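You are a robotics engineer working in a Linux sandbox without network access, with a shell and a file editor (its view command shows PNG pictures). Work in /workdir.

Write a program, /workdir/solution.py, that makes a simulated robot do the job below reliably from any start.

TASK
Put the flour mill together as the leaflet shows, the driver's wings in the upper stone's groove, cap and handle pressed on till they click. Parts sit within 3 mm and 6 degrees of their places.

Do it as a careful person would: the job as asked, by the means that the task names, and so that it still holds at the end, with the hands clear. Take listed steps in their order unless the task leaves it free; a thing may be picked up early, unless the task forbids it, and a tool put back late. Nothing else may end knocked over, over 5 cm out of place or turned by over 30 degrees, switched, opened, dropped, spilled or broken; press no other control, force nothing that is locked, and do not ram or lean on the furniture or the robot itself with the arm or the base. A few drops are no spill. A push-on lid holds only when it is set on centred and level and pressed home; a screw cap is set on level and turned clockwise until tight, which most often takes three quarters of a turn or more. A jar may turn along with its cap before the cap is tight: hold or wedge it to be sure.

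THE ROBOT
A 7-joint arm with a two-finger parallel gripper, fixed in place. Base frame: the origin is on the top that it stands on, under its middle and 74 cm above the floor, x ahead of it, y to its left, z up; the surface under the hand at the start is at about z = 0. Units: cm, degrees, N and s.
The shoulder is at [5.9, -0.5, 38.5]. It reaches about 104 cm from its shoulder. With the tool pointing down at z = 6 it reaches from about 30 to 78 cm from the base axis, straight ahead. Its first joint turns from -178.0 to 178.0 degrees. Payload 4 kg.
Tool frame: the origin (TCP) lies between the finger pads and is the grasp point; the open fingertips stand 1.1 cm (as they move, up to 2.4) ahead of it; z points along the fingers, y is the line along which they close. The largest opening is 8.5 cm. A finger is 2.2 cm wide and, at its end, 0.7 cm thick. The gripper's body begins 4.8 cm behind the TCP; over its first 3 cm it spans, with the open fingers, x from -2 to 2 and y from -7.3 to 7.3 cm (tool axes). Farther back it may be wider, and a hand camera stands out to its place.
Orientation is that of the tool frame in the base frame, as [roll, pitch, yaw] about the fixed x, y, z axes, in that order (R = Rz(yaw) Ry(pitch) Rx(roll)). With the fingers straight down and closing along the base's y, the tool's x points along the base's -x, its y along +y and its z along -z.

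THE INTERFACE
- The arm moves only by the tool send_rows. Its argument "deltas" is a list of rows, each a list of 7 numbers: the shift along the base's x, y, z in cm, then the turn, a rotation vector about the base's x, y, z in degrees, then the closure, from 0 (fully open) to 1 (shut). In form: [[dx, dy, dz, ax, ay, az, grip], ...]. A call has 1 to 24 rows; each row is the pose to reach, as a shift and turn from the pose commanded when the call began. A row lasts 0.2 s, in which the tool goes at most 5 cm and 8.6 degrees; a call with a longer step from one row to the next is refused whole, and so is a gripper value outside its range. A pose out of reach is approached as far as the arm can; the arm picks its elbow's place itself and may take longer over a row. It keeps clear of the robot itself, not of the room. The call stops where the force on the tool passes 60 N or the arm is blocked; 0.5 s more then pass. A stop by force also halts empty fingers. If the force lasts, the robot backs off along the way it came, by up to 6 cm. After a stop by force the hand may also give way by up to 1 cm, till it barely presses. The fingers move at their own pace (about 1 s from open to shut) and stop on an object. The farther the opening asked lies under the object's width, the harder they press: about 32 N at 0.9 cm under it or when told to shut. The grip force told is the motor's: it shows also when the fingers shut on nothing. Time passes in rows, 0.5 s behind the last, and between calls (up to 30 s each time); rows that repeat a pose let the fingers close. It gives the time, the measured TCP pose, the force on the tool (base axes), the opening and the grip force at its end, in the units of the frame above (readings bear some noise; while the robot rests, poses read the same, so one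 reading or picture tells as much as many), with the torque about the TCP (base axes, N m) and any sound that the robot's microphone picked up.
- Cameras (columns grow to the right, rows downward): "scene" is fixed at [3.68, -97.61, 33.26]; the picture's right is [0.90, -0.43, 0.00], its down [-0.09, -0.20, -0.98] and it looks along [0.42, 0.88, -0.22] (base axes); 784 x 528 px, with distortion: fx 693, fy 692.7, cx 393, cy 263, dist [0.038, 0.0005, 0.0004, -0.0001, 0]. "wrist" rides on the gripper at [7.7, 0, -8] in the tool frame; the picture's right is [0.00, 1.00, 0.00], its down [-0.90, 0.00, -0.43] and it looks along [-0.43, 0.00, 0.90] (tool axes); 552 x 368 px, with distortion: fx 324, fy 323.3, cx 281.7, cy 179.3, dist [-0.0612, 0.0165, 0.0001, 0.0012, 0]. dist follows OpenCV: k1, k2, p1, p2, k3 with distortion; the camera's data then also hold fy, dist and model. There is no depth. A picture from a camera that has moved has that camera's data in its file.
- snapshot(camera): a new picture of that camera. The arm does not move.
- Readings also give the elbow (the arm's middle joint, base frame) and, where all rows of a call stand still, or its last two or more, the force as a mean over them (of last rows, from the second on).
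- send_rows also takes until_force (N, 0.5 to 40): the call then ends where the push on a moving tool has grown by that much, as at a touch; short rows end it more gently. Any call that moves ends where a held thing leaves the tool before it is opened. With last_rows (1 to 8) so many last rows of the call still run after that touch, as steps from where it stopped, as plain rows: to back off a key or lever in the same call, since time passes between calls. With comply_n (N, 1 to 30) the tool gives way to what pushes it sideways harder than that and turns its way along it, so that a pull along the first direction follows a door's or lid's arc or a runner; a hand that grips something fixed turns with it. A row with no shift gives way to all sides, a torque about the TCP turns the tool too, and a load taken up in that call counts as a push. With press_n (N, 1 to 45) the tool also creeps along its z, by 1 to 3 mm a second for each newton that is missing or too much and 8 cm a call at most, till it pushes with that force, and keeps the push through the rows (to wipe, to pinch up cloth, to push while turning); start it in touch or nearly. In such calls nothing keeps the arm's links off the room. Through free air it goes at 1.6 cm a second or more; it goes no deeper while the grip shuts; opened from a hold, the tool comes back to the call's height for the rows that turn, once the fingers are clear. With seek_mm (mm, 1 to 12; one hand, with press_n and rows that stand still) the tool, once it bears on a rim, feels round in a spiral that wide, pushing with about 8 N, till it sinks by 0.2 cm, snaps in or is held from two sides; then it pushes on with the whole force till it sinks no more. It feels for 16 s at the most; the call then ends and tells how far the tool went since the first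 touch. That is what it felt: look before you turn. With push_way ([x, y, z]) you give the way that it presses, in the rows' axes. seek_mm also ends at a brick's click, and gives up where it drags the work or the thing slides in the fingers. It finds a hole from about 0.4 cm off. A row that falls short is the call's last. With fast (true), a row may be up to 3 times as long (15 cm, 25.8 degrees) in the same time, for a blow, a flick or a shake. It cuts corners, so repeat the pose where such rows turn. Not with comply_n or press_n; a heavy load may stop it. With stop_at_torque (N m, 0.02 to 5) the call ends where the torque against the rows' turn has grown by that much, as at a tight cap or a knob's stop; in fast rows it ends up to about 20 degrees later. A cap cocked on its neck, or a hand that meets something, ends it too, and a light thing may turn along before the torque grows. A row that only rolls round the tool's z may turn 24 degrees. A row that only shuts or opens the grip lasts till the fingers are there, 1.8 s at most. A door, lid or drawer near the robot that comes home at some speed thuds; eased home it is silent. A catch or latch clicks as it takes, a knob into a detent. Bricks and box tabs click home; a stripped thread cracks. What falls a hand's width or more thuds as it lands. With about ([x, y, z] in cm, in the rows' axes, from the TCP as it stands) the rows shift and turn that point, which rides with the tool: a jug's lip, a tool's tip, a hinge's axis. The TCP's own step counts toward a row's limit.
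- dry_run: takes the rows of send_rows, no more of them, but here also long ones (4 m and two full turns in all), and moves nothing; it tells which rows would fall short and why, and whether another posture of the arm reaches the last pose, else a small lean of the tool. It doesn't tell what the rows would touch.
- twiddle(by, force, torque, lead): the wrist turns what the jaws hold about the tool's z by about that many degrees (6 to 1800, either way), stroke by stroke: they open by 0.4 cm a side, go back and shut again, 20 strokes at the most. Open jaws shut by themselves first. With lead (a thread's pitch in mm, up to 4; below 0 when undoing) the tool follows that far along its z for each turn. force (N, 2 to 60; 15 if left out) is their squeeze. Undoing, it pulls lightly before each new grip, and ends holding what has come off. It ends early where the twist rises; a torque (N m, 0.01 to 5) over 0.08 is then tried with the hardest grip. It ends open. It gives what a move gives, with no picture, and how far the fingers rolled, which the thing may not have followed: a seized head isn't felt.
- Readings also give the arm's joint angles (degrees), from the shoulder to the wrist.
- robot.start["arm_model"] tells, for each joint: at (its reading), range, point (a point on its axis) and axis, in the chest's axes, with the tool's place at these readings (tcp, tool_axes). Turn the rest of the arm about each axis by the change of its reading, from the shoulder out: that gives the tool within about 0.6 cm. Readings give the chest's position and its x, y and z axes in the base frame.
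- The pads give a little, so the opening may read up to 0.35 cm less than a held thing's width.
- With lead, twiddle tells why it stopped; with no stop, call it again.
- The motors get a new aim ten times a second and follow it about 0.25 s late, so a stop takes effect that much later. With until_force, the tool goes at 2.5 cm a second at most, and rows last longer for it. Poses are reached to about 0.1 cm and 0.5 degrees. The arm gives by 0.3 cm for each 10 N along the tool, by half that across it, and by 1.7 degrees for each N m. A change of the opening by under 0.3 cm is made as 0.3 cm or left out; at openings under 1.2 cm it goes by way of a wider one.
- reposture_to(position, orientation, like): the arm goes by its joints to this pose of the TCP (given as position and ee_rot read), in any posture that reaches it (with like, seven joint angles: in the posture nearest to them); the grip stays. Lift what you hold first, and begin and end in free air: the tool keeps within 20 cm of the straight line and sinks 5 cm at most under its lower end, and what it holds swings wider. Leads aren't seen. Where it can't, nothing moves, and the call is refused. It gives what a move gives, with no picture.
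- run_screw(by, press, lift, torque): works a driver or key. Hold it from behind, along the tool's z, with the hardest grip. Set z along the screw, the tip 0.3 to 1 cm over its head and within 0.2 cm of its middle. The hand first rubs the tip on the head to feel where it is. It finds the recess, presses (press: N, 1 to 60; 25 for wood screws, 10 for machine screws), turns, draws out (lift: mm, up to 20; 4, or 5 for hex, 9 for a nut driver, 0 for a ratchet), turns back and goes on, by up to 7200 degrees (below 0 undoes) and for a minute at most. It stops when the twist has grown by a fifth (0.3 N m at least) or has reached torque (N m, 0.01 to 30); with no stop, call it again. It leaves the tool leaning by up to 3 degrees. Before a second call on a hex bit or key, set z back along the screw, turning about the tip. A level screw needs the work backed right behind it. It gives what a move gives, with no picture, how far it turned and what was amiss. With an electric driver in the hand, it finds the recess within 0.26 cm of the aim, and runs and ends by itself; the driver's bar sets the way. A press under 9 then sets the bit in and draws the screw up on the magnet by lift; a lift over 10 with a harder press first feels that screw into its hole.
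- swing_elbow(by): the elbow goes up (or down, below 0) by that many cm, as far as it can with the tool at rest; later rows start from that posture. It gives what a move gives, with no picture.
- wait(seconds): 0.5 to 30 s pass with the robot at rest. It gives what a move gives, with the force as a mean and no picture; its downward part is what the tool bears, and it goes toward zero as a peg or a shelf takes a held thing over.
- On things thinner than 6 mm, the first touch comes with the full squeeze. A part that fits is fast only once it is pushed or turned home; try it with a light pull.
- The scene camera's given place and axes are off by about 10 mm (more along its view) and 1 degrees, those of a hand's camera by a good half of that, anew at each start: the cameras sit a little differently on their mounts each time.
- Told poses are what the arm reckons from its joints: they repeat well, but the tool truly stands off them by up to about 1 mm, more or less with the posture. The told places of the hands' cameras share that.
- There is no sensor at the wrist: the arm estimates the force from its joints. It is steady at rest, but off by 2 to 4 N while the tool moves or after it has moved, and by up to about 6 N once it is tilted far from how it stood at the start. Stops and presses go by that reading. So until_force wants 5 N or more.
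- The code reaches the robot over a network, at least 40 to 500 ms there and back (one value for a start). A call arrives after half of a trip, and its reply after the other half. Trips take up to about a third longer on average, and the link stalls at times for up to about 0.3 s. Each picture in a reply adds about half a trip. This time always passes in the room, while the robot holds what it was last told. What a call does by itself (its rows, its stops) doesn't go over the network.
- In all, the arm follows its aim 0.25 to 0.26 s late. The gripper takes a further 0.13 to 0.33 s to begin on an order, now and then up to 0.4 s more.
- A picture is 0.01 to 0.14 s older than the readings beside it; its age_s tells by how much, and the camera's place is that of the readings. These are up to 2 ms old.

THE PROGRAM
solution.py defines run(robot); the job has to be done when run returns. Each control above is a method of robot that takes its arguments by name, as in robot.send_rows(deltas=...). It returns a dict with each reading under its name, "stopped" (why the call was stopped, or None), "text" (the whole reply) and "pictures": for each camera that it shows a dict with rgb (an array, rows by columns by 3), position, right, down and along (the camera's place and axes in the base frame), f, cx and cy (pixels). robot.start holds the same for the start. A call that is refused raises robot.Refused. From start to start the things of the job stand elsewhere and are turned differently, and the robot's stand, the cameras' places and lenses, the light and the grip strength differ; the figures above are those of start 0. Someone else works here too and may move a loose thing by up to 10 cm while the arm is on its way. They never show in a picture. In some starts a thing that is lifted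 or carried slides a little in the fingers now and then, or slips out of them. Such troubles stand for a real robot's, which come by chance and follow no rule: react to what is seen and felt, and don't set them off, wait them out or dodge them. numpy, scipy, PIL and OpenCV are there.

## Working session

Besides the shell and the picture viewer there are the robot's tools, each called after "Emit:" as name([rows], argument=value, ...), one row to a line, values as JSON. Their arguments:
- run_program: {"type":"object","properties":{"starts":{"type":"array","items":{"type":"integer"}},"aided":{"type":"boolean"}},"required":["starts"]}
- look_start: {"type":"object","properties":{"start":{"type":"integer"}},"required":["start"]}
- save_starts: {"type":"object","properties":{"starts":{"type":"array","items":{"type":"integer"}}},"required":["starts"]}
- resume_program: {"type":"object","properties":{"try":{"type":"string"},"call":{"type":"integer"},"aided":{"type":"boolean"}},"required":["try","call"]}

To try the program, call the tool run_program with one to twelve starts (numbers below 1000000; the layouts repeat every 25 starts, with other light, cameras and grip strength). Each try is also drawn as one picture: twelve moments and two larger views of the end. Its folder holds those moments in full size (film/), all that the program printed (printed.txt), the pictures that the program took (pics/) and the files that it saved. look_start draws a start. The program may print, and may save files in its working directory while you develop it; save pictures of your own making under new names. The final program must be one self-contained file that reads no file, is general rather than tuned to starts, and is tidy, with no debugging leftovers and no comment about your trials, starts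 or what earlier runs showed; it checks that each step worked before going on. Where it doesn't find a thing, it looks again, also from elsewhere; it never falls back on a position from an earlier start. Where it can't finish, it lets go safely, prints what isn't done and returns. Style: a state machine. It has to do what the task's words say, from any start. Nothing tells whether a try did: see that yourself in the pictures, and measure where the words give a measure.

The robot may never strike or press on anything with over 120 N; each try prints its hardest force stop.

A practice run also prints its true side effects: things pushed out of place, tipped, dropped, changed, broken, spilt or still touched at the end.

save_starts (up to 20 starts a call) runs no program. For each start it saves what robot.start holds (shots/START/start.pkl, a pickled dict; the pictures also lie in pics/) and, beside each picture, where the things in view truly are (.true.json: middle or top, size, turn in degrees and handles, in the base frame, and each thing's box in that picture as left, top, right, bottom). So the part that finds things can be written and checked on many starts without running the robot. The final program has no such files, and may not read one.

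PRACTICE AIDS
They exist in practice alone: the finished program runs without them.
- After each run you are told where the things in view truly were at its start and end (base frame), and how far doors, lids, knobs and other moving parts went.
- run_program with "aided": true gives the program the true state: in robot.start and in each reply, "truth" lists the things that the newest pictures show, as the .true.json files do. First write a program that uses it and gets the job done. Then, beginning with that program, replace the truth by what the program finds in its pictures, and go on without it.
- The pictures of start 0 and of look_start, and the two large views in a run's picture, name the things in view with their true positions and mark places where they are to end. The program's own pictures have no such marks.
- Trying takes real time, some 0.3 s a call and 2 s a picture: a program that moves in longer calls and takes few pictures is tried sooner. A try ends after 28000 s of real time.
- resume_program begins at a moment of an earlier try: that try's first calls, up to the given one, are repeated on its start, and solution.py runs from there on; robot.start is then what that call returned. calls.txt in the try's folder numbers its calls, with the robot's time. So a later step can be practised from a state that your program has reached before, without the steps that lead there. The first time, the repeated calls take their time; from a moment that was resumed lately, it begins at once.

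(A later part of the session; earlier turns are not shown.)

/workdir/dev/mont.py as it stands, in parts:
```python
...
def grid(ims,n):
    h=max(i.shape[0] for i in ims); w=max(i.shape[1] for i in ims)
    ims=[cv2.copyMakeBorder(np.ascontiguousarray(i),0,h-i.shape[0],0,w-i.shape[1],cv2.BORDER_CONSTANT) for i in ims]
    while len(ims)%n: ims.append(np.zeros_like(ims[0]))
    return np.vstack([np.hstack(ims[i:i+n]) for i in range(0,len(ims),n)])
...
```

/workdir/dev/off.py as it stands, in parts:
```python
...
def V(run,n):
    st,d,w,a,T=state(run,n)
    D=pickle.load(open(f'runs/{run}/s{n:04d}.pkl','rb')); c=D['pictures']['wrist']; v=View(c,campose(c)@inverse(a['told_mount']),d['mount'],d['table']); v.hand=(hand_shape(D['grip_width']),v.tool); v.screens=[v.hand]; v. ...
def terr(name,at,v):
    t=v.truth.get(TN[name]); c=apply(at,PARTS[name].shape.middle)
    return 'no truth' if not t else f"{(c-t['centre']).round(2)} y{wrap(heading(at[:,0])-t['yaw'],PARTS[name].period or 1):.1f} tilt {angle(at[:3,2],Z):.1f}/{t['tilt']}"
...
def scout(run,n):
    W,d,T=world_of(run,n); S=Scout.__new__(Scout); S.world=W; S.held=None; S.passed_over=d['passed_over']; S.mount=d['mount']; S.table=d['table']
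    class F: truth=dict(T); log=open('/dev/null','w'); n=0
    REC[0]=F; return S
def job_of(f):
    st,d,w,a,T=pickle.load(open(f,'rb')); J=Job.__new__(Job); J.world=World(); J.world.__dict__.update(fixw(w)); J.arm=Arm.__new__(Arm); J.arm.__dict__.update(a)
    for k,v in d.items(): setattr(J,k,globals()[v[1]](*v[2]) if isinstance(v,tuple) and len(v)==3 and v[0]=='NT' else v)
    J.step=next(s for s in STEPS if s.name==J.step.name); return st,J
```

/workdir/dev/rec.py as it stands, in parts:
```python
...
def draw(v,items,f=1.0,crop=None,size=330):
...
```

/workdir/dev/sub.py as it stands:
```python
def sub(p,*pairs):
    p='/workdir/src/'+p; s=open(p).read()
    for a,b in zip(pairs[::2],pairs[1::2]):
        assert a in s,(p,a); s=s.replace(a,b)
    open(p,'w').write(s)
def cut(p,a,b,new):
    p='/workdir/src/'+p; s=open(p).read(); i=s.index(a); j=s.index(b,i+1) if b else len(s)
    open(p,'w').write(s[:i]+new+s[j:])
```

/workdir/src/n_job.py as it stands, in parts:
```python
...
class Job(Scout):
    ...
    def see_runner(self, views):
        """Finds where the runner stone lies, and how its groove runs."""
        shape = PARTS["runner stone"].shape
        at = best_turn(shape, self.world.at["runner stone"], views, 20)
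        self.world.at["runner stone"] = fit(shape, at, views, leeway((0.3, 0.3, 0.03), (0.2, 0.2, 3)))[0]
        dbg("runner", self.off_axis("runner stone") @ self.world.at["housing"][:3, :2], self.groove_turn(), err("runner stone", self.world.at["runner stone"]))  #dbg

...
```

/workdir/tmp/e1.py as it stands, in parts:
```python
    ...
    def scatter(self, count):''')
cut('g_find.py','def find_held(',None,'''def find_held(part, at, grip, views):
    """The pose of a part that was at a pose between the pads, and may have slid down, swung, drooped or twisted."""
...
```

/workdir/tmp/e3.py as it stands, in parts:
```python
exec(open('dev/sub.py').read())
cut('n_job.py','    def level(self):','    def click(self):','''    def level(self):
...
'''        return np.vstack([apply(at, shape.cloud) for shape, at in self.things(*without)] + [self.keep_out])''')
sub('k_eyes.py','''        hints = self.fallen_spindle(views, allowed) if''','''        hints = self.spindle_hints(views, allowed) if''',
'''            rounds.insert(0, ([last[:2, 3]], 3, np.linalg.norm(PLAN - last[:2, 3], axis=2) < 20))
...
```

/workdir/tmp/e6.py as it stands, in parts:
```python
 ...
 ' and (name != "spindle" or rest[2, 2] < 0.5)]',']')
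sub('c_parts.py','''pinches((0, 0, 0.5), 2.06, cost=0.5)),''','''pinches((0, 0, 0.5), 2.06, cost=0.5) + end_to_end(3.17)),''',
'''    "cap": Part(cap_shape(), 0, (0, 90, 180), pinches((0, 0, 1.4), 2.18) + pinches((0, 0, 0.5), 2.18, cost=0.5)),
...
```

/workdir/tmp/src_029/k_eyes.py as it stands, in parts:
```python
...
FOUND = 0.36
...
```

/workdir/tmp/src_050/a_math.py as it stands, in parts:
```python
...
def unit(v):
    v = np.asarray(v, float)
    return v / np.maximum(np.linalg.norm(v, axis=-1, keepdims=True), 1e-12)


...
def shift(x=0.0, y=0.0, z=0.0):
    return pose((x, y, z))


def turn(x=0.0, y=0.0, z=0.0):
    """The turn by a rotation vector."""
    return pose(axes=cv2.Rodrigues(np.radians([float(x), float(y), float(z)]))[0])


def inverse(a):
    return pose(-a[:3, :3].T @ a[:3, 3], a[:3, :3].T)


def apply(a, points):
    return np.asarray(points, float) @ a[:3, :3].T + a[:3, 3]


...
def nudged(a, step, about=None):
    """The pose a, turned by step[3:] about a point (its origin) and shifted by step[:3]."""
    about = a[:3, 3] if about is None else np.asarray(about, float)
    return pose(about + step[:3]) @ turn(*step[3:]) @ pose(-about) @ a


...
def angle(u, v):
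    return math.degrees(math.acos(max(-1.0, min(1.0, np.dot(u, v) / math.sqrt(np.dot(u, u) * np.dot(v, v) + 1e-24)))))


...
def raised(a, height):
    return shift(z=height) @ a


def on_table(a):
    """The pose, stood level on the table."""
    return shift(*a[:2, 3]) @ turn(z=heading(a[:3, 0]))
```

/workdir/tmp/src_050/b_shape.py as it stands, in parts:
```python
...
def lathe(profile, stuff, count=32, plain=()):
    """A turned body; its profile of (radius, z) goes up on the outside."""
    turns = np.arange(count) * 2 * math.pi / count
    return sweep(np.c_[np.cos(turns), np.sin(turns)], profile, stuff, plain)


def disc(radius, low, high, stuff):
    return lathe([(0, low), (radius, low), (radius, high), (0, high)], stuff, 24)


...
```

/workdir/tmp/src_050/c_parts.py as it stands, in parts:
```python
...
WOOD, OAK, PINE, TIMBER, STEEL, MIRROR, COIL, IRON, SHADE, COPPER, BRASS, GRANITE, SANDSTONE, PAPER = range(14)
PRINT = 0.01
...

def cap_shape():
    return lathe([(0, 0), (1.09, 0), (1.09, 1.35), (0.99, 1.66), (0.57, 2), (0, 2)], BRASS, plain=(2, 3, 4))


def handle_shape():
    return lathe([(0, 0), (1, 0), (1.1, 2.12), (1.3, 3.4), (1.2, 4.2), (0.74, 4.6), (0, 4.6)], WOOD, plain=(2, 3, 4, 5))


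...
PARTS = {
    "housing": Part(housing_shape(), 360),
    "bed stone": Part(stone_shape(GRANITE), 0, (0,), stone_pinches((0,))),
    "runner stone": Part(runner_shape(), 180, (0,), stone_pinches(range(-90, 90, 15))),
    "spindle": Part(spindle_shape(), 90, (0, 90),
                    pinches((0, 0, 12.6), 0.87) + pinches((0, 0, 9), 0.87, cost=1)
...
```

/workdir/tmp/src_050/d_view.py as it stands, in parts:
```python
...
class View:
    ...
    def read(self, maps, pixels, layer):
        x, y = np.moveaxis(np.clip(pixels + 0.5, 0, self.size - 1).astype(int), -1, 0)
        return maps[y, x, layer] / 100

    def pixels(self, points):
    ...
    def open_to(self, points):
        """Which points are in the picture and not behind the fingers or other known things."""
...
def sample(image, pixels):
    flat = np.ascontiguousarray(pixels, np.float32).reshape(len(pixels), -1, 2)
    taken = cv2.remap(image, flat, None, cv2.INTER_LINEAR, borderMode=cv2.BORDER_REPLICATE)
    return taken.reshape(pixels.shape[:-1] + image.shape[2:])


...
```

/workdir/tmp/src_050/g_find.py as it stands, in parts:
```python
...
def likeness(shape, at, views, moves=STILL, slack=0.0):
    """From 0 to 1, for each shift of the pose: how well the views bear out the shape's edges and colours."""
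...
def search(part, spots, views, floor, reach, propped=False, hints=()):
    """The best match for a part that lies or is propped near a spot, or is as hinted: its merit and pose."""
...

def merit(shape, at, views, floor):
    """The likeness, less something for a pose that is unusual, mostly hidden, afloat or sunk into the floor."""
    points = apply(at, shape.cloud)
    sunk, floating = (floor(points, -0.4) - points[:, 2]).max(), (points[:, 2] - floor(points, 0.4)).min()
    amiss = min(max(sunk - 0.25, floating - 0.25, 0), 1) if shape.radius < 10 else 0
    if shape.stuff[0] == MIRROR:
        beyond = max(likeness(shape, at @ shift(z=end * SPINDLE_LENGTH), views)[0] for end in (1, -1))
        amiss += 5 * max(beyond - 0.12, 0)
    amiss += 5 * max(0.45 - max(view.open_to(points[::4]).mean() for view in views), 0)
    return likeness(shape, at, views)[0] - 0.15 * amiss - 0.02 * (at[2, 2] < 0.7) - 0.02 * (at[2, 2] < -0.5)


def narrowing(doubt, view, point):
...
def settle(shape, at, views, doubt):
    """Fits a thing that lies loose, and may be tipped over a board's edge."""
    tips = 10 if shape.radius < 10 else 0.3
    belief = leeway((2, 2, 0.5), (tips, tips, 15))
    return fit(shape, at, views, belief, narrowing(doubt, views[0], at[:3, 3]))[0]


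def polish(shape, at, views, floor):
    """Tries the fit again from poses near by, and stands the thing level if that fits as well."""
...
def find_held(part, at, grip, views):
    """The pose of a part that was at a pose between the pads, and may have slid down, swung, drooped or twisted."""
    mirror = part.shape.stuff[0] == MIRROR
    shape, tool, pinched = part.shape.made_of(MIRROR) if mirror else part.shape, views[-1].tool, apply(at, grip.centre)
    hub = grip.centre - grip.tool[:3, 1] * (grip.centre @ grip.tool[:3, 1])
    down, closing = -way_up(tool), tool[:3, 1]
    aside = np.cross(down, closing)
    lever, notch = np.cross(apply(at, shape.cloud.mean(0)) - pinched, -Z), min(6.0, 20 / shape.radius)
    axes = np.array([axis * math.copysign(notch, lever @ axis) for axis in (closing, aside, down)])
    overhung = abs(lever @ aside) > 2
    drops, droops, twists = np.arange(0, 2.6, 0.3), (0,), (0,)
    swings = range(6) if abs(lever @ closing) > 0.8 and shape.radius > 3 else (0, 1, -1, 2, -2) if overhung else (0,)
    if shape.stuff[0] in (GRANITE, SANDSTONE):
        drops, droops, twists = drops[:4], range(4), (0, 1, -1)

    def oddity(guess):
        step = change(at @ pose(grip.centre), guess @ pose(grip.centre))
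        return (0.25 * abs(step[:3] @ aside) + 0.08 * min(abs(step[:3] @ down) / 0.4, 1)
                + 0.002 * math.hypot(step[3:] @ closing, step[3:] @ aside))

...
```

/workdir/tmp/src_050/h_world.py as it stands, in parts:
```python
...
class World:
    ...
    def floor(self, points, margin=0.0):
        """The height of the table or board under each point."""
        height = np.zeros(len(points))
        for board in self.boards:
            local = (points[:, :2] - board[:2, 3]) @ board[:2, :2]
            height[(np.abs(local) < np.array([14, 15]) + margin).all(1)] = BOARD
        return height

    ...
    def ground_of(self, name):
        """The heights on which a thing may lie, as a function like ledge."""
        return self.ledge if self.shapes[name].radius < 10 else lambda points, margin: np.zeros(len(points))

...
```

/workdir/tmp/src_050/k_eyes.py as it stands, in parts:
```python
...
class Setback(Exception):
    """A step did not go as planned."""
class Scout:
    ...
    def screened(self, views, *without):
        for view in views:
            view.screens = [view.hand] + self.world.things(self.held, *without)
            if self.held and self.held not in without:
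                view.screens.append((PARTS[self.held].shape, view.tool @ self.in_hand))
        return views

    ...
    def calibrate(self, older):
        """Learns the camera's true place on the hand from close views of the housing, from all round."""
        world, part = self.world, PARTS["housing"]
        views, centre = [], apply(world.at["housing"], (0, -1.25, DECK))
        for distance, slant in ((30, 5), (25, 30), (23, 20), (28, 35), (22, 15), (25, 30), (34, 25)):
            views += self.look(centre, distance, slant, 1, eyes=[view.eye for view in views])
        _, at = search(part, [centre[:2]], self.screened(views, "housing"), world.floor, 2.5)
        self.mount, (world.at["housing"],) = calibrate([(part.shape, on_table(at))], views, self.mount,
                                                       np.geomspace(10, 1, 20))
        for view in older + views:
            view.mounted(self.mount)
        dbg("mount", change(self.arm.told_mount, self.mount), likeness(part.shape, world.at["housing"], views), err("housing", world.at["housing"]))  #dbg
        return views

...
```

```bash
cd /workdir && python - <<'E'
exec(open('dev/sub.py').read())
cut('k_eyes.py','''        _, at = search(part, [centre[:2]], self.screened(views, "housing"), world.floor, 2.5)''','''        for view in older + views:''',
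'''        _, rough = search(part, [centre[:2]], self.screened(views, "housing"), world.floor, 2.5)
        fits = []
        for yaw in range(0, 360, 90):  # it is nearly square, and only a true camera tells its sides apart
            at = on_table(rough) @ shift(y=-1.25) @ turn(z=yaw) @ shift(y=1.25)
            mount, (at,) = calibrate([(part.shape, at)], views, self.mount, np.geomspace(10, 1, 20))
            fits.append((likeness(part.shape, at, views)[0], mount, at))
        score, mount, world.at["housing"] = max(fits, key=score_of)
        if score < FOUND:
            raise Setback("the housing does not match its pictures")
        self.mount = mount
''')
sub('c_parts.py',
'''def cap_shape():
    return lathe([(0, 0), (1.09, 0), (1.09, 1.35), (0.99, 1.66), (0.57, 2), (0, 2)], BRASS, plain=(2, 3, 4))


def handle_shape():
    return lathe([(0, 0), (1, 0), (1.1, 2.12), (1.3, 3.4), (1.2, 4.2), (0.74, 4.6), (0, 4.6)], WOOD, plain=(2, 3, 4, 5))
''','''def push_on_shape(profile, stuff):
    """A rounded body with a bore in its foot."""
    return (lathe([(0, 0), *profile, (0, profile[-1][1])], stuff, plain=range(2, len(profile) + 1))
            + disc(0.47, -PRINT, 0, SHADE))


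def cap_shape():
    return push_on_shape([(1.09, 0), (1.09, 1.35), (0.99, 1.66), (0.57, 2)], BRASS)


def handle_shape():
    return push_on_shape([(1, 0), (1.1, 2.12), (1.3, 3.4), (1.2, 4.2), (0.74, 4.6)], WOOD)
''')
E
cat > dev/t71.py <<'E'
# re-run measure on recorded sightings: t71.py part runglob...
exec(open('dev/off.py').read()); VERBOSE=False
name=sys.argv[1]; part=PARTS[name]
for d in [d for g in sys.argv[2:] for d in sorted(glob.glob('runs/'+g))]:
    if not os.path.exists(d+'/log.txt'): continue
    L=open(d+'/log.txt').read().split('\n'); run=d[5:]; c=0
    for i,l in enumerate(L):
        if l.startswith('measure '+name) and c<2:
            c+=1; ns=[int(x.split(']')[0].strip(' [')) for x in L[:i] if x.endswith('snap')][-3:]
            S=scout(run,ns[0]); W=S.world
            if name not in W.at: continue
            views=S.screened([V(run,k) for k in ns],name); floor=W.ground_of(name); centre=apply(W.at[name],part.shape.middle); t0=time.time()
            sc,at=search(part,[centre[:2]],views,floor,2.0,True,[W.at[name]])
            sc,at=polish(part.shape,at,views,floor)
            flip=nudged(at,np.r_[0,0,0,at[:3,0]*180],apply(at,part.shape.middle)); f=max(polish(part.shape,raised(flip,z),views,floor)[0] for z in (0,0.3,-0.3))
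            print(run,ns[-1],round(sc,2),'flip',round(f,2),terr(name,at,views[-1]),'was',l.split()[2],f'{time.time()-t0:.0f}s',flush=True)
E
(timeout 570 python dev/t71.py cap '033_start17' '048_start92' '050*' > tmp/a.txt 2>&1 &); timeout 570 python dev/t71.py cap '048_start[78]*' '044*'; sleep 3; cat tmp/a.txt
```

```text
048_start75 582 0.79 flip 0.39 [-0.02  0.13 -0.04] y-0.5 tilt 0.0/0 was 0.79 4s
048_start76 665 0.77 flip 0.38 [ 0.03 -0.01 -0.06] y-0.4 tilt 0.0/0 was 0.77 4s
048_start77 641 0.73 flip 0.38 [ 0.16 -0.06  0.  ] y-0.0 tilt 0.0/0 was 0.73 4s
048_start80 547 0.77 flip 0.41 [ 0.04 -0.03  0.06] y-0.3 tilt 0.0/0 was 0.77 4s
048_start85 619 0.79 flip 0.39 [ 0.05 -0.02 -0.  ] y0.4 tilt 0.0/0 was 0.79 4s
048_start88 563 0.79 flip 0.4 [ 0.04  0.05 -0.03] y0.1 tilt 0.0/0 was 0.79 4s
048_start89 838 0.79 flip 0.41 [-0.03 -0.07  0.04] y-0.0 tilt 0.0/0 was 0.79 4s
044_start28 576 0.78 flip 0.46 [-0.07 -0.1  -0.02] y-0.5 tilt 27.0/30 was 0.78 4s
044_start29 663 0.8 flip 0.39 [-0.08  0.07  0.  ] y-0.4 tilt 0.0/0 was 0.8 4s
044_start29 693 0.8 flip 0.39 [-0.08  0.09  0.02] y0.5 tilt 0.0/0 was 0.8 4s
044_start33 594 0.77 flip 0.38 [-0.05 -0.06 -0.07] y-0.2 tilt 0.0/0 was 0.77 4s
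044_start34 654 0.78 flip 0.41 [0.08 0.05 0.03] y-0.4 tilt 0.0/0 was 0.78 4s
044_start36 698 0.77 flip 0.4 [-0.02 -0.07 -0.01] y-0.3 tilt 0.0/0 was 0.77 4s
044_start37 648 0.78 flip 0.4 [-0.01 -0.07 -0.08] y-0.4 tilt 0.0/0 was 0.78 4s
044_start43 598 0.74 flip 0.41 [0.05 0.02 0.11] y-0.4 tilt 3.5/0 was 0.75 4s
044_start43 624 0.77 flip 0.41 [0.09 0.03 0.13] y-0.3 tilt 1.1/0 was 0.77 4s
044_start46 565 0.77 flip 0.39 [-0.    0.17 -0.07] y-0.2 tilt 0.0/0 was 0.77 4s
044_start47 586 0.81 flip 0.41 [ 0.02 -0.04  0.  ] y-0.1 tilt 0.0/0 was 0.81 4s
044_start57 596 0.8 flip 0.42 [-0.03 -0.12  0.02] y0.4 tilt 0.0/0 was 0.8 4s
044_start69 562 0.77 flip 0.41 [0.03 0.12 0.13] y-0.2 tilt 29.5/31 was 0.77 4s
033_start17 594 0.64 flip 0.68 no truth was 0.69 4s
033_start17 634 0.69 flip 0.55 no truth was 0.71 4s
048_start92 743 0.74 flip 0.67 [0.05 0.17 0.62] y-0.1 tilt 0.0/180 was 0.73 4s
048_start92 772 0.71 flip 0.51 [ 0.03  0.14 -0.08] y0.4 tilt 89.8/89 was 0.75 4s
050_start112 637 0.78 flip 0.4 [ 0.12 -0.03  0.05] y-0.3 tilt 0.0/0 was 0.78 5s
050_start113 577 0.8 flip 0.41 [ 0.06 -0.02  0.07] y0.0 tilt 0.0/0 was 0.8 4s
050_start114 624 0.78 flip 0.41 [-0.03 -0.05  0.02] y0.1 tilt 0.0/0 was 0.78 4s
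050_start115 615 0.67 flip 0.59 [-0.27  0.1   0.03] y-0.3 tilt 78.3/90 was 0.69 4s
050_start115 653 0.65 flip 0.48 [-0.07 -0.05  0.02] y0.3 tilt 76.9/90 was 0.65 4s
050_start116 578 0.76 flip 0.37 [-0.06 -0.06 -0.05] y-0.3 tilt 0.0/0 was 0.76 4s
050_start117 636 0.71 flip 0.62 [-0.12 -0.03  0.62] y-0.0 tilt 0.0/180 was 0.7 4s
050_start117 862 0.7 flip 0.66 no truth was 0.7 4s
050_start118 873 0.74 flip 0.37 [-0.05 -0.   -0.  ] y0.1 tilt 0.0/0 was 0.75 4s
050_start119 594 0.79 flip 0.43 [0.02 0.07 0.04] y-0.4 tilt 30.4/31 was 0.79 4s
050_start120 620 0.77 flip 0.42 [0.02 0.08 0.09] y-0.1 tilt 0.0/0 was 0.77 4s
050_start121 571 0.76 flip 0.4 [-0.1  -0.07 -0.09] y-0.0 tilt 0.0/0 was 0.76 4s
050_start122 731 0.79 flip 0.41 [ 0.03  0.01 -0.  ] y0.1 tilt 0.0/0 was 0.79 4s
```

```bash
cd /workdir && cat > tmp/x.py <<'E'
exec(open('dev/off.py').read()); VERBOSE=False; from mont import grid
ims=[]
for run,ns in (('050_start117',(624,629,636)),('048_start92',None),('033_start17',None)):
    if ns is None:
        L=open(f'runs/{run}/log.txt').read().split('\n'); i=next(i for i,l in enumerate(L) if l.startswith('measure cap')); ns=[int(x.split(']')[0].strip(' [')) for x in L[:i] if x.endswith('snap')][-3:]
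    S=scout(run,ns[0]); views=S.screened([V(run,k) for k in ns],'cap'); out=[]
    for r in (0.33,0.38,0.43,0.48,0.53,0.58):
        sh=lathe([(0,0),(1.09, 0), (1.09, 1.35), (0.99, 1.66), (0.57, 2),(0,2)],BRASS,plain=(2,3,4))+disc(r,-PRINT,0,SHADE)
        at=settle(sh,shift(42.5,40.35,2.0)@turn(x=180),views,0.4); out.append(f'{r}:{likeness(sh,at,views)[0]:.2f}')
        if r==0.38: ims+=[draw(v,[(sh,at)],crop=0,size=300) for v in views]; print(apply(at,sh.middle),angle(at[:3,2],Z))
    print(run,out)
cv2.imwrite('tmp/m.png',grid(ims,5))
E
python tmp/x.py
```

```text
[42.37 40.27  1.02] 179.04536072527202
050_start117 ['0.33:0.62', '0.38:0.64', '0.43:0.65', '0.48:0.65', '0.53:0.64', '0.58:0.63']
[42.55 40.47  1.01] 179.86534206823617
048_start92 ['0.33:0.62', '0.38:0.66', '0.43:0.69', '0.48:0.70', '0.53:0.71', '0.58:0.70']
[42.56 40.31  1.22] 179.62990261140746
033_start17 ['0.33:0.63', '0.38:0.65', '0.43:0.67', '0.48:0.67', '0.53:0.66', '0.58:0.65']
```

View /workdir/tmp/m.png

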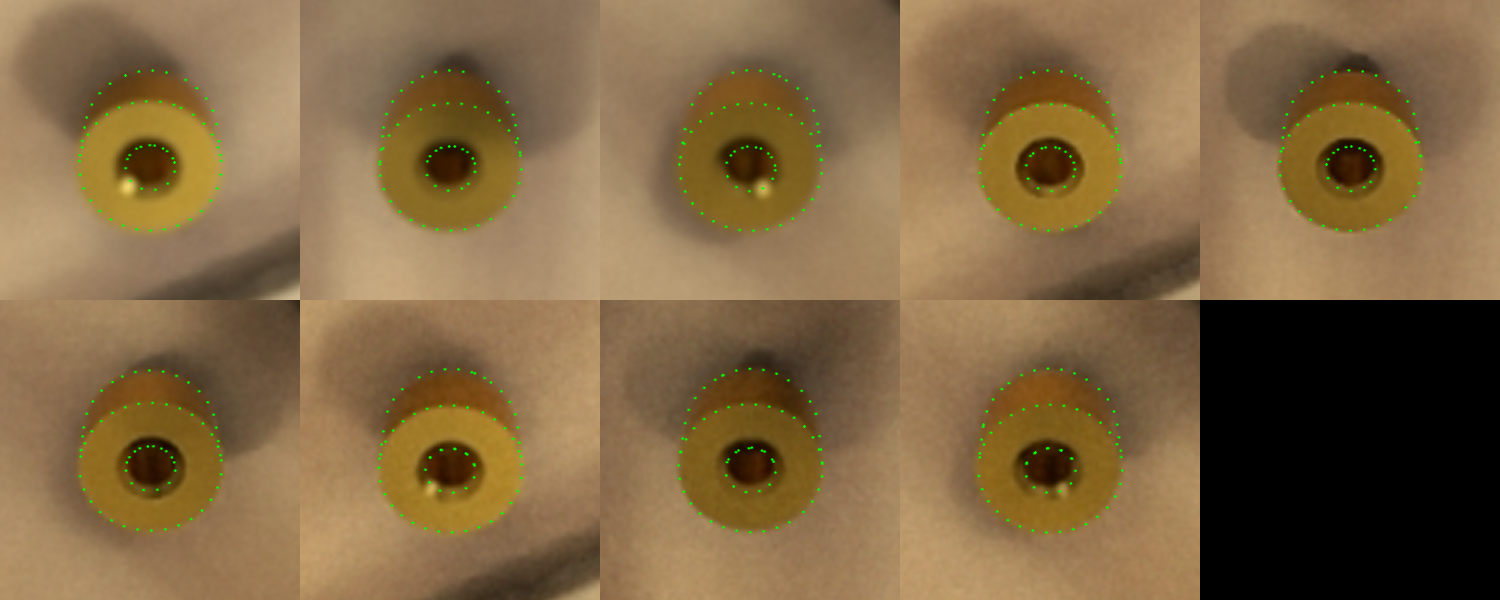

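```bash
cd /workdir && python - <<'E'
exec(open('dev/sub.py').read())
sub('c_parts.py','disc(0.47, -PRINT, 0, SHADE)','disc(0.5, -PRINT, 0, SHADE)')
sub('g_find.py',
'''def merit(shape, at, views, floor):
    """The likeness, less something for a pose that is unusual, mostly hidden, afloat or sunk into the floor."""
''','''def bore_darkness(at, views):
    """From 0 to 1: how plainly the views show a dark spot in the middle of a part's foot."""
    rings = apply(at, [[apply(turn(z=yaw), X * radius) for yaw in range(0, 360, 30)] for radius in (0.2, 0.8)])
    total, count = 0.0, 0.2
    for view in views:
        inner, outer = np.median(np.log(sample(view.tones, view.pixels(rings))[..., 0] + 8), axis=1)
        facing = max(unit(at[:3, 3] - view.eye) @ at[:3, 2] - 0.2, 0) * view.open_to(rings[1]).all()
        total, count = total + facing * np.clip((outer - inner) / 0.7, 0, 1), count + facing
    return total / count


def merit(shape, at, views, floor):
    """The likeness, less something for a pose that is unusual, mostly hidden, afloat or sunk into the floor,
    and more for one that puts a bore where a dark spot is."""
''',
'''    amiss += 5 * max(0.45 - max(view.open_to(points[::4]).mean() for view in views), 0)
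''','''    amiss += 5 * max(0.45 - max(view.open_to(points[::4]).mean() for view in views), 0)
    if shape in (PARTS["cap"].shape, PARTS["handle"].shape):
        amiss -= 1.3 * bore_darkness(at, views)
''')
E
(timeout 570 python dev/t71.py cap '033_start17' '048_start92' '050_start11[57]' '029*' '036*' > tmp/a.txt 2>&1 &); timeout 570 python dev/t71.py handle '048_start*' '050*' '029*'; sleep 3; cat tmp/a.txt
```

```text
048_start75 635 0.68 flip 0.41 [0.04 0.05 0.05] y-0.3 tilt 81.0/81 was 0.68 4s
048_start76 721 0.74 flip 0.28 [ 0.02 -0.05  0.01] y0.1 tilt 0.0/0 was 0.74 4s
048_start77 697 0.63 flip 0.42 [ 0.19 -0.03  0.04] y0.3 tilt 82.7/84 was 0.62 4s
048_start80 605 0.64 flip 0.38 [-0.03  0.04  0.09] y0.2 tilt 84.8/86 was 0.65 4s
048_start85 675 0.65 flip 0.42 [ 0.08 -0.06  0.01] y0.2 tilt 85.0/85 was 0.65 4s
048_start88 617 0.66 flip 0.41 [-0.    0.05  0.02] y-0.3 tilt 84.5/85 was 0.67 4s
048_start88 628 0.63 flip 0.42 [-0.01  0.04  0.04] y0.0 tilt 84.5/85 was 0.67 4s
048_start89 896 0.61 flip 0.42 [-0.01  0.01  0.05] y-0.4 tilt 84.6/85 was 0.67 4s
048_start90 673 0.58 flip 0.4 [-0.13  0.09  0.04] y-0.0 tilt 85.2/85 was 0.56 4s
048_start90 684 0.56 flip 0.38 [-0.13  0.09  0.05] y-0.2 tilt 85.4/85 was 0.53 4s
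048_start92 831 0.66 flip 0.42 [ 0.05  0.14 -0.02] y-0.2 tilt 81.6/81 was 0.69 4s
048_start95 673 0.6 flip 0.37 [0.04 0.05 0.02] y0.5 tilt 84.4/85 was 0.61 4s
048_start99 652 0.72 flip 0.43 [ 0.   -0.07  0.02] y-0.2 tilt 108.2/108 was 0.58 8s
048_start99 688 0.6 flip 0.38 [ 0.03 -0.02 -0.01] y0.1 tilt 85.1/85 was 0.59 4s
050_start112 697 0.69 flip 0.44 [0.13 0.02 0.08] y-0.4 tilt 83.9/85 was 0.71 4s
050_start113 629 0.68 flip 0.42 [ 0.01 -0.02  0.07] y-0.1 tilt 84.5/85 was 0.68 4s
050_start113 664 0.69 flip 0.45 [-0.   -0.    0.04] y0.5 tilt 86.0/85 was 0.69 4s
050_start114 680 0.68 flip 0.43 [ 0.01  0.05 -0.02] y-0.3 tilt 84.6/85 was 0.69 4s
050_start115 718 0.56 flip 0.4 [-0.11 -0.03  0.15] y-0.2 tilt 84.3/85 was 0.57 5s
050_start115 730 0.59 flip 0.42 [-0.09 -0.03  0.09] y-0.0 tilt 85.3/85 was 0.59 5s
050_start116 634 0.63 flip 0.43 [-0.06 -0.03 -0.01] y-0.5 tilt 85.0/85 was 0.66 4s
050_start116 667 0.6 flip 0.43 [-0.02  0.   -0.02] y0.0 tilt 83.6/85 was 0.67 5s
050_start118 930 0.64 flip 0.2 [-0.03  0.1   0.04] y0.0 tilt 0.0/0 was 0.64 5s
050_start119 650 0.69 flip 0.47 [-0.01  0.07  0.06] y-0.5 tilt 83.4/85 was 0.72 4s
050_start119 689 0.68 flip 0.49 [0.08 0.05 0.04] y0.2 tilt 84.2/85 was 0.73 5s
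050_start120 673 0.63 flip 0.38 [-0.01  0.07  0.08] y-0.1 tilt 84.6/85 was 0.64 5s
050_start121 629 0.53 flip 0.38 [-0.09  0.   -0.05] y-0.2 tilt 84.7/85 was 0.56 5s
050_start122 790 0.69 flip 0.44 [0.03 0.07 0.  ] y-0.3 tilt 85.0/85 was 0.69 5s
050_start122 829 0.69 flip 0.41 [0.   0.03 0.04] y-0.1 tilt 85.1/85 was 0.7 5s
029_start11 708 0.72 flip 0.43 [0.01 0.08 0.11] y0.2 tilt 85.3/85 was 0.73 4s
029_start11 741 0.62 flip 0.42 [-0.01  0.04  0.07] y0.0 tilt 84.9/85 was 0.69 5s
029_start2 679 0.21 flip 0.26 [-3.56 -7.44  0.24] y0.2 tilt 86.2/85 was 0.25 10s
029_start2 705 0.27 flip 0.19 [-3.74 -7.52 -0.08] y0.2 tilt 93.0/85 was 0.67 10s
029_start4 786 0.66 flip 0.39 [ 0.03  0.01 -0.06] y-0.5 tilt 85.4/85 was 0.62 5s
029_start9 1067 0.62 flip 0.4 [0.07 0.09 0.13] y-0.4 tilt 83.2/84 was 0.65 4s
029_start9 1082 0.62 flip 0.44 [0.04 0.08 0.09] y-0.5 tilt 84.1/84 was 0.64 5s
033_start17 594 0.81 flip 0.68 no truth was 0.69 4s
033_start17 634 0.76 flip 0.55 no truth was 0.71 4s
048_start92 743 0.85 flip 0.73 [0.05 0.17 0.01] y-0.1 tilt 179.7/180 was 0.73 4s
048_start92 772 0.71 flip 0.51 [ 0.03  0.14 -0.09] y0.0 tilt 89.8/89 was 0.75 4s
050_start115 615 0.67 flip 0.61 [-0.26  0.09  0.02] y-0.3 tilt 79.1/90 was 0.69 4s
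050_start115 653 0.65 flip 0.49 [-0.06 -0.05  0.01] y-0.2 tilt 76.8/90 was 0.65 4s
050_start117 636 0.79 flip 0.7 [-0.13 -0.03  0.05] y0.2 tilt 179.2/180 was 0.7 4s
050_start117 862 0.84 flip 0.7 no truth was 0.7 4s
029_start11 538 0.78 flip 0.47 [0.07 0.09 0.09] y-0.2 tilt 0.0/0 was 0.78 4s
029_start11 594 0.2 flip 0.02 [-28.47 -19.23   9.69] y0.4 tilt 85.7/88 was 0.13 9s
029_start2 604 0.8 flip 0.39 [0.11 0.06 0.02] y-0.0 tilt 0.0/0 was 0.8 4s
029_start2 629 0.19 flip 0.07 [-1.54  5.27 -0.1 ] y-0.2 tilt 91.0/180 was 0.17 8s
029_start4 608 0.76 flip 0.4 [ 0.02  0.01 -0.13] y-0.2 tilt 0.0/0 was 0.76 4s
029_start4 635 0.68 flip 0.49 [ 0.01 -0.1  -0.07] y0.4 tilt 90.9/88 was 0.71 4s
029_start9 1010 0.73 flip 0.4 [0.11 0.   0.14] y-0.4 tilt 0.0/0 was 0.73 4s
036_start1 679 0.8 flip 0.4 [ 0.05 -0.07  0.04] y0.3 tilt 0.0/0 was 0.79 4s
036_start13 560 0.76 flip 0.39 [-0.03  0.   -0.  ] y-0.4 tilt 0.0/0 was 0.76 4s
036_start16 564 0.79 flip 0.43 [-0.1  -0.01 -0.05] y0.2 tilt 0.0/0 was 0.79 4s
036_start24 747 0.81 flip 0.41 [0.03 0.03 0.  ] y-0.4 tilt 0.0/0 was 0.81 5s
036_start32 660 0.75 flip 0.4 [-0.01  0.02 -0.07] y-0.3 tilt 0.0/0 was 0.75 4s
036_start39 702 0.78 flip 0.41 [ 0.02 -0.03 -0.01] y0.1 tilt 0.0/0 was 0.78 4s
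036_start44 569 0.76 flip 0.4 [-0.03  0.22  0.05] y0.2 tilt 29.1/31 was 0.76 4s
036_start48 598 0.78 flip 0.39 [ 0.02  0.09 -0.03] y0.0 tilt 0.0/0 was 0.77 4s
036_start50 621 0.8 flip 0.42 [ 0.16 -0.03  0.02] y0.3 tilt 0.0/0 was 0.79 4s
036_start58 647 0.77 flip 0.41 [-0.1   0.04  0.03] y0.3 tilt 0.0/0 was 0.77 4s
```

```bash
cd /workdir && python - <<'E'
exec(open('dev/sub.py').read())
sub('g_find.py',
'''    if shape in (PARTS["cap"].shape, PARTS["handle"].shape):
        amiss -= 1.3 * bore_darkness(at, views)
    return likeness(shape, at, views)[0] - 0.15 * amiss - 0.02 * (at[2, 2] < 0.7) - 0.02 * (at[2, 2] < -0.5)
''','''    gain = 1 + 0.4 * bore_darkness(at, views) if shape in (PARTS["cap"].shape, PARTS["handle"].shape) else 1
    return gain * likeness(shape, at, views)[0] - 0.15 * amiss - 0.02 * (at[2, 2] < 0.7) - 0.02 * (at[2, 2] < -0.5)
''')
E
cat > dev/t72.py <<'E'
# true slides between grip and the first look, and losses, from aided logs
import glob,re,sys,collections
n=0
for d in [d for g in sys.argv[1:] for d in sorted(glob.glob('runs/'+g))]:
    try: L=open(d+'/log.txt').read().split('\n')
    except: continue
    out=[]
    for i,l in enumerate(L):
        if l.startswith('gripped'):
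            part=next(x for x in L[i::-1] if x.startswith('== ')).split(' ',2)[2]; w0=float(l.split()[1]); ws=[]; n+=1
            for x in L[i+1:]:
                m=re.search(r' w=([\d.]+)',x)
                if m: ws.append(float(m.group(1)))
                if x.startswith('!! setback'): out.append(f"{part}:{'LIFT' if len(ws)<=1 else 'carry'}-lost(w{w0}>{ws[-1] if ws else ''})"); break
                if x.startswith('held'):
                    c=[float(v) for v in re.findall(r'-?\d+\.?\d*',x.split('[')[1].split(']')[0])]
                    e=re.search(r'ERR \[(.*?)\]',x); ez=float(e.group(1).split()[2]) if e else 0
                    s=-c[2]+ez
                    if s>0.45: out.append(f"{part}:{s:.1f}(seen {-c[2]:.1f}; w{w0}>{ws[0]}>{ws[-1]})")
                    break
    if out: print(d[5:],' '.join(out))
print(n,'grips')
E
python dev/t72.py '031*' '033*' '036*' '044*' '048*' '050*'
```

```text
031_start1 bed stone:carry-lost(w3.52>1.89) runner stone:0.5(seen 0.5; w3.56>3.56>3.56) crank:carry-lost(w1.6>0.0) crank:LIFT-lost(w1.6>0.0) handle:carry-lost(w2.52>0.0)
031_start12 runner stone:0.6(seen 0.0; w3.23>3.16>3.16) spindle:LIFT-lost(w0.88>0.0) crank:carry-lost(w2.31>0.0) handle:carry-lost(w2.52>0.0)
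031_start2 hoop:1.6(seen 1.5; w0.72>0.55>0.55) cap:LIFT-lost(w2.16>0.0) handle:carry-lost(w2.56>0.0)
031_start4 runner stone:carry-lost(w3.56>0.13) runner stone:carry-lost(w3.56>0.07) runner stone:carry-lost(w3.56>0.0) crank:LIFT-lost(w2.32>0.0) drawer:carry-lost(w5.6>2.32)
031_start6 driver:LIFT-lost(w2.32>0.0)
031_start7 runner stone:LIFT-lost(w3.28>0.0) runner stone:LIFT-lost(w3.25>0.0) runner stone:LIFT-lost(w3.25>0.0)
031_start8 runner stone:0.5(seen 0.0; w3.28>3.23>3.15) cap:carry-lost(w2.16>0.0) handle:carry-lost(w2.56>0.0)
031_start9 runner stone:0.5(seen 0.6; w3.26>3.23>3.23) hoop:LIFT-lost(w0.7>0.0)
033_start14 spring:carry-lost(w2.08>0.0)
033_start15 cap:0.7(seen 0.7; w2.2>2.2>2.2)
033_start18 cap:carry-lost(w2.18>0.0)
033_start19 spindle:carry-lost(w0.93>0.0)
033_start20 hopper:0.7(seen 0.7; w0.4>0.4>0.4) bar:LIFT-lost(w2.2>0.0) handle:carry-lost(w2.57>0.0)
033_start24 runner stone:carry-lost(w3.28>3.28) runner stone:carry-lost(w3.28>3.2) runner stone:carry-lost(w3.28>3.28) runner stone:carry-lost(w3.32>3.28) runner stone:carry-lost(w3.36>3.28) runner stone:carry-lost(w3.28>3.28)
036_start1 crank:LIFT-lost(w0.0>)
036_start19 spindle:LIFT-lost(w0.9>0.0)
036_start24 runner stone:0.7(seen 0.8; w3.52>3.36>3.36)
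036_start32 runner stone:0.7(seen -0.0; w3.33>3.17>3.17)
036_start39 runner stone:0.7(seen 1.5; w3.39>3.2>3.2)
036_start50 bed stone:0.5(seen 0.4; w3.56>3.56>3.51) spring:carry-lost(w2.16>0.0) handle:carry-lost(w2.55>0.0) handle:LIFT-lost(w2.55>)
036_start58 runner stone:0.7(seen 0.5; w3.31>3.24>3.17)
044_start28 handle:carry-lost(w2.55>2.55)
044_start29 hoop:LIFT-lost(w0.69>0.23) hoop:carry-lost(w0.73>0.0) cap:LIFT-lost(w2.21>0.0) drawer:carry-lost(w6.6>0.96)
044_start31 crank:LIFT-lost(w0.0>) crank:LIFT-lost(w0.0>) crank:LIFT-lost(w0.0>)
044_start34 driver:carry-lost(w2.32>0.0) hopper:carry-lost(w0.36>0.0) drawer:1.9(seen 1.8; w6.59>6.59>6.59)
044_start36 spring:carry-lost(w2.11>0.0)
044_start43 crank:carry-lost(w2.33>0.0) cap:LIFT-lost(w2.11>0.0)
044_start47 handle:carry-lost(w2.57>0.0)
048_start76 bed stone:LIFT-lost(w3.53>0.03) bar:LIFT-lost(w2.21>0.0)
048_start80 hoop:0.5(seen 0.3; w0.75>0.75>0.68)
048_start91 driver:LIFT-lost(w2.39>0.0)
048_start92 bed stone:0.6(seen 0.5; w3.54>3.54>3.54) cap:carry-lost(w2.07>0.0)
050_start115 crank:carry-lost(w2.32>0.0)
050_start117 cap:0.6(seen 0.1; w2.09>2.09>2.09) cap:0.7(seen 0.3; w2.15>2.15>2.15)
050_start118 spindle:3.8(seen -0.0; w0.93>0.68>0.71)
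050_start120 driver:LIFT-lost(w2.31>0.0) hopper:LIFT-lost(w0.36>0.0)
977 grips
```

```bash
cd /workdir && python - <<'E'
exec(open('dev/sub.py').read())
sub('g_find.py',
'''    drops, droops, twists = np.arange(0, 2.6, 0.3), (0,), (0,)
''','''    drops, droops, twists = np.arange(0, 5.0 if mirror else 2.6, 0.3), (0,), (0,)
''')
E
cat > dev/t73.py <<'E'
# find_held on recorded first looks at the held spindle; the runner at align and at the spindle's check
exec(open('dev/off.py').read()); exec(open('src/n_job.py').read()); VERBOSE=False
for d in [d for g in sys.argv[1:] for d in sorted(glob.glob('runs/'+g))]:
    L=open(d+'/log.txt').read().split('\n'); run=d[5:]; c=0
    def after(i,k): return [int(x.split(']')[0].strip(' [')) for x in L[i:] if x.endswith('snap')][:k]
    for i,l in enumerate(L):
        if l=='== align spindle':
            n,n2=after(i,2); ck=max(int(f[-8:-4]) for f in glob.glob(f'runs/{run}/ck*') if int(f[-8:-4])<n); st,J=job_of(f'runs/{run}/ck{ck:04d}.pkl')
            v=V(run,n); views=J.screened([v],'spindle'); at=find_held(PARTS['spindle'],v.tool@J.in_hand,J.grip,views)
            s=f"{run} {n} held {likeness(PARTS['spindle'].shape,at,views)[0]:.2f} {terr('spindle',at,v)}"
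            if not J.parking:
                J.in_hand=inverse(v.tool)@at; views=J.screened([v],'runner stone'); J.see_runner(views); r=J.world.at['runner stone']
                s+=f" | runner {likeness(PARTS['runner stone'].shape,r,views)[0]:.2f} {terr('runner stone',r,v)[:28]}"
            print(s,flush=True)
        if l=='== check spindle':
            ns=after(i,3); ck=max(int(f[-8:-4]) for f in glob.glob(f'runs/{run}/ck*') if int(f[-8:-4])<ns[0]); st,J=job_of(f'runs/{run}/ck{ck:04d}.pkl')
            views=J.screened([V(run,k) for k in ns],'runner stone'); was=terr('runner stone',J.world.at['runner stone'],views[-1])[:28]; J.see_runner(views); r=J.world.at['runner stone']
            print(f"      check runner {likeness(PARTS['runner stone'].shape,r,views)[0]:.2f} {terr('runner stone',r,views[-1])[:28]} was {was}",flush=True)
E
(timeout 570 python dev/t73.py '050*' > tmp/a.txt 2>&1 &); timeout 570 python dev/t73.py '048*' '036_start19'; sleep 10; cat tmp/a.txt
```

```text
048_start75 199 held 0.34 [0.07 0.16 0.02] y-5.8 tilt 0.2/0 | runner 0.43 [0.1  0.11 0.03] y-0.1 tilt 
      check runner 0.55 [0.11 0.12 0.03] y0.0 tilt 0 was [0.09 0.14 0.03] y-0.1 tilt 
048_start76 237 held 0.37 [ 0.07 -0.11  0.07] y-4.0 tilt 0.4/0 | runner 0.50 [ 0.06 -0.04  0.03] y0.0 til
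      check runner 0.55 [ 0.05 -0.    0.03] y0.1 til was [ 0.03 -0.02  0.03] y0.1 til
048_start77 202 held 0.30 [ 0.12 -0.23  0.06] y2.8 tilt 0.4/0 | runner 0.50 [ 0.21 -0.11  0.02] y0.4 til
      check runner 0.57 [ 0.2  -0.05  0.02] y0.9 til was [ 0.18 -0.04  0.02] y0.8 til
048_start80 191 held 0.28 [ 0.06 -0.08  0.02] y0.8 tilt 0.4/0 | runner 0.48 [0.1  0.01 0.08] y-0.3 tilt 
      check runner 0.56 [ 0.08 -0.01  0.08] y-0.3 ti was [ 0.05 -0.01  0.08] y-0.3 ti
048_start85 196 held 0.35 [ 0.12 -0.09  0.16] y1.7 tilt 0.2/0 | runner 0.51 [ 0.07 -0.08  0.05] y-0.6 ti
      check runner 0.59 [ 0.06 -0.05  0.05] y-0.2 ti was [ 0.04 -0.05  0.05] y-0.3 ti
048_start88 202 held 0.36 [-0.04  0.13  0.06] y-1.0 tilt 0.3/0 | runner 0.51 [0.04 0.11 0.05] y0.3 tilt 0
      check runner 0.58 [0.01 0.12 0.05] y0.5 tilt 0 was [-0.02  0.12  0.05] y0.3 til
048_start89 199 held 0.31 [-0.07 -0.07  0.03] y-6.2 tilt 0.1/0 | runner 0.50 [-0.06 -0.02  0.06] y0.3 til
      check runner 0.59 [-0.08 -0.05  0.06] y0.3 til was [-0.07 -0.02  0.06] y10.0 ti
048_start90 206 held 0.30 [ 0.04  0.16 -0.  ] y0.6 tilt 0.2/0 | runner 0.51 [-0.18  0.06  0.09] y-0.4 ti
      check runner 0.53 [-0.13  0.06  0.09] y-0.5 ti was [-0.11  0.07  0.09] y-0.4 ti
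048_start91 210 held 0.29 [0.13 0.02 0.06] y4.5 tilt 0.3/0 | runner 0.53 [-0.02 -0.01  0.07] y0.2 til
      check runner 0.57 [0.   0.03 0.07] y0.4 tilt 0 was [-0.03  0.06  0.07] y-0.1 ti
048_start92 237 held 0.38 [0.11 0.1  0.09] y-0.9 tilt 0.1/0 | runner 0.51 [0.09 0.12 0.03] y-0.0 tilt 
      check runner 0.55 [0.12 0.12 0.03] y-0.2 tilt  was [0.11 0.1  0.03] y-9.7 tilt 
048_start95 202 held 0.32 [ 0.05 -0.04  0.04] y0.5 tilt 0.2/0 | runner 0.47 [0.01 0.07 0.06] y0.6 tilt 0
      check runner 0.53 [0.02 0.07 0.06] y0.5 tilt 0 was [-0.01  0.03  0.06] y0.4 til
048_start99 206 held 0.39 [ 0.08 -0.06  0.04] y5.4 tilt 0.3/0 | runner 0.43 [ 0.04 -0.11  0.06] y0.1 til
      check runner 0.51 [ 0.07 -0.08  0.06] y0.2 til was [ 0.05 -0.07  0.07] y0.1 til
036_start19 225 held 0.24 [ 0.06 -0.02  0.05] y-1.0 tilt 0.1/0 | runner 0.40 [ 0.06  0.06 -0.  ] y-0.5 ti
036_start19 239 held 0.25 [ 0.14  0.02 -2.44] y-3.8 tilt 0.3/0
050_start112 229 held 0.29 [0.16 0.02 0.09] y-4.1 tilt 0.5/0 | runner 0.52 [ 0.12 -0.01  0.07] y-0.5 ti
      check runner 0.58 [ 0.09 -0.04  0.06] y-0.7 ti was [ 0.07 -0.05  0.07] y-0.5 ti
050_start113 200 held 0.35 [ 0.11 -0.04  0.04] y0.9 tilt 0.4/1 | runner 0.51 [ 0.12 -0.09  0.07] y0.0 til
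      check runner 0.57 [ 0.1  -0.07  0.06] y0.3 til was [ 0.08 -0.04  0.07] y0.0 til
050_start114 204 held 0.28 [-0.15 -0.02  0.04] y-6.4 tilt 0.2/0 | runner 0.50 [-0.12  0.03  0.06] y0.4 til
      check runner 0.58 [-0.1  -0.01  0.05] y0.4 til was [-0.09 -0.02  0.06] y0.3 til
050_start115 203 held 0.33 [0.02 0.09 0.09] y0.0 tilt 0.3/0 | runner 0.47 [-0.02 -0.05  0.11] y0.1 til
      check runner 0.49 [ 0.02 -0.03  0.09] y-0.1 ti was [ 0.02 -0.04  0.11] y-0.1 ti
050_start116 209 held 0.27 [-0.07  0.    0.05] y2.6 tilt 0.2/0 | runner 0.48 [-0.06 -0.03  0.06] y-0.4 ti
      check runner 0.50 [-0.02  0.03  0.06] y-0.1 ti was [-0.03  0.01  0.06] y-0.2 ti
050_start117 222 held 0.35 [-0.08 -0.14 -0.01] y5.4 tilt 0.3/0 | runner 0.41 [-0.18 -0.    0.08] y0.3 til
      check runner 0.49 [-0.12  0.06  0.07] y0.4 til was [-0.11  0.03  0.08] y0.0 til
050_start118 206 held 0.27 [ 0.04 -0.01  3.85] y4.4 tilt 0.4/2 | runner 0.15 [-2.79  3.67  0.06] y-9.5 ti
050_start118 298 held 0.27 [0.19 0.38 3.82] y4.5 tilt 0.2/3 | runner 0.12 [-7.41  8.87  5.17] y10.9 ti
050_start118 388 held 0.28 [0.01 0.2  3.54] y-5.2 tilt 0.1/0
050_start118 459 held 0.31 [-0.12  0.04  0.13] y-3.7 tilt 0.3/0 | runner 0.12 [-7.41  8.83  5.12] y1.5 til
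      check runner 0.14 [-7.37  8.82  5.11] y21.4 ti was [-7.35  8.91  5.12] y4.7 til
050_start119 211 held 0.35 [0.01 0.13 0.02] y0.2 tilt 0.1/0 | runner 0.45 [-0.02  0.1   0.1 ] y0.1 til
      check runner 0.51 [0.02 0.07 0.1 ] y-0.1 tilt  was [0.   0.06 0.1 ] y-0.0 tilt 
050_start120 198 held 0.31 [-0.08  0.01  0.09] y0.8 tilt 0.2/1 | runner 0.51 [-0.03  0.07  0.12] y-0.1 ti
      check runner 0.55 [0.   0.03 0.1 ] y0.2 tilt 0 was [-0.02  0.03  0.12] y-0.1 ti
050_start121 196 held 0.24 [-0.11  0.01 -0.04] y-1.5 tilt 0.3/0 | runner 0.47 [-0.16  0.02  0.06] y0.2 til
      check runner 0.50 [-0.13  0.05  0.06] y0.4 til was [-0.12  0.04  0.07] y0.3 til
050_start122 198 held 0.25 [0.17 0.07 0.03] y0.7 tilt 0.1/0 | runner 0.51 [0.14 0.09 0.03] y0.0 tilt 0
      check runner 0.56 [0.13 0.09 0.04] y-0.2 tilt  was [0.09 0.06 0.03] y0.0 tilt 0
```

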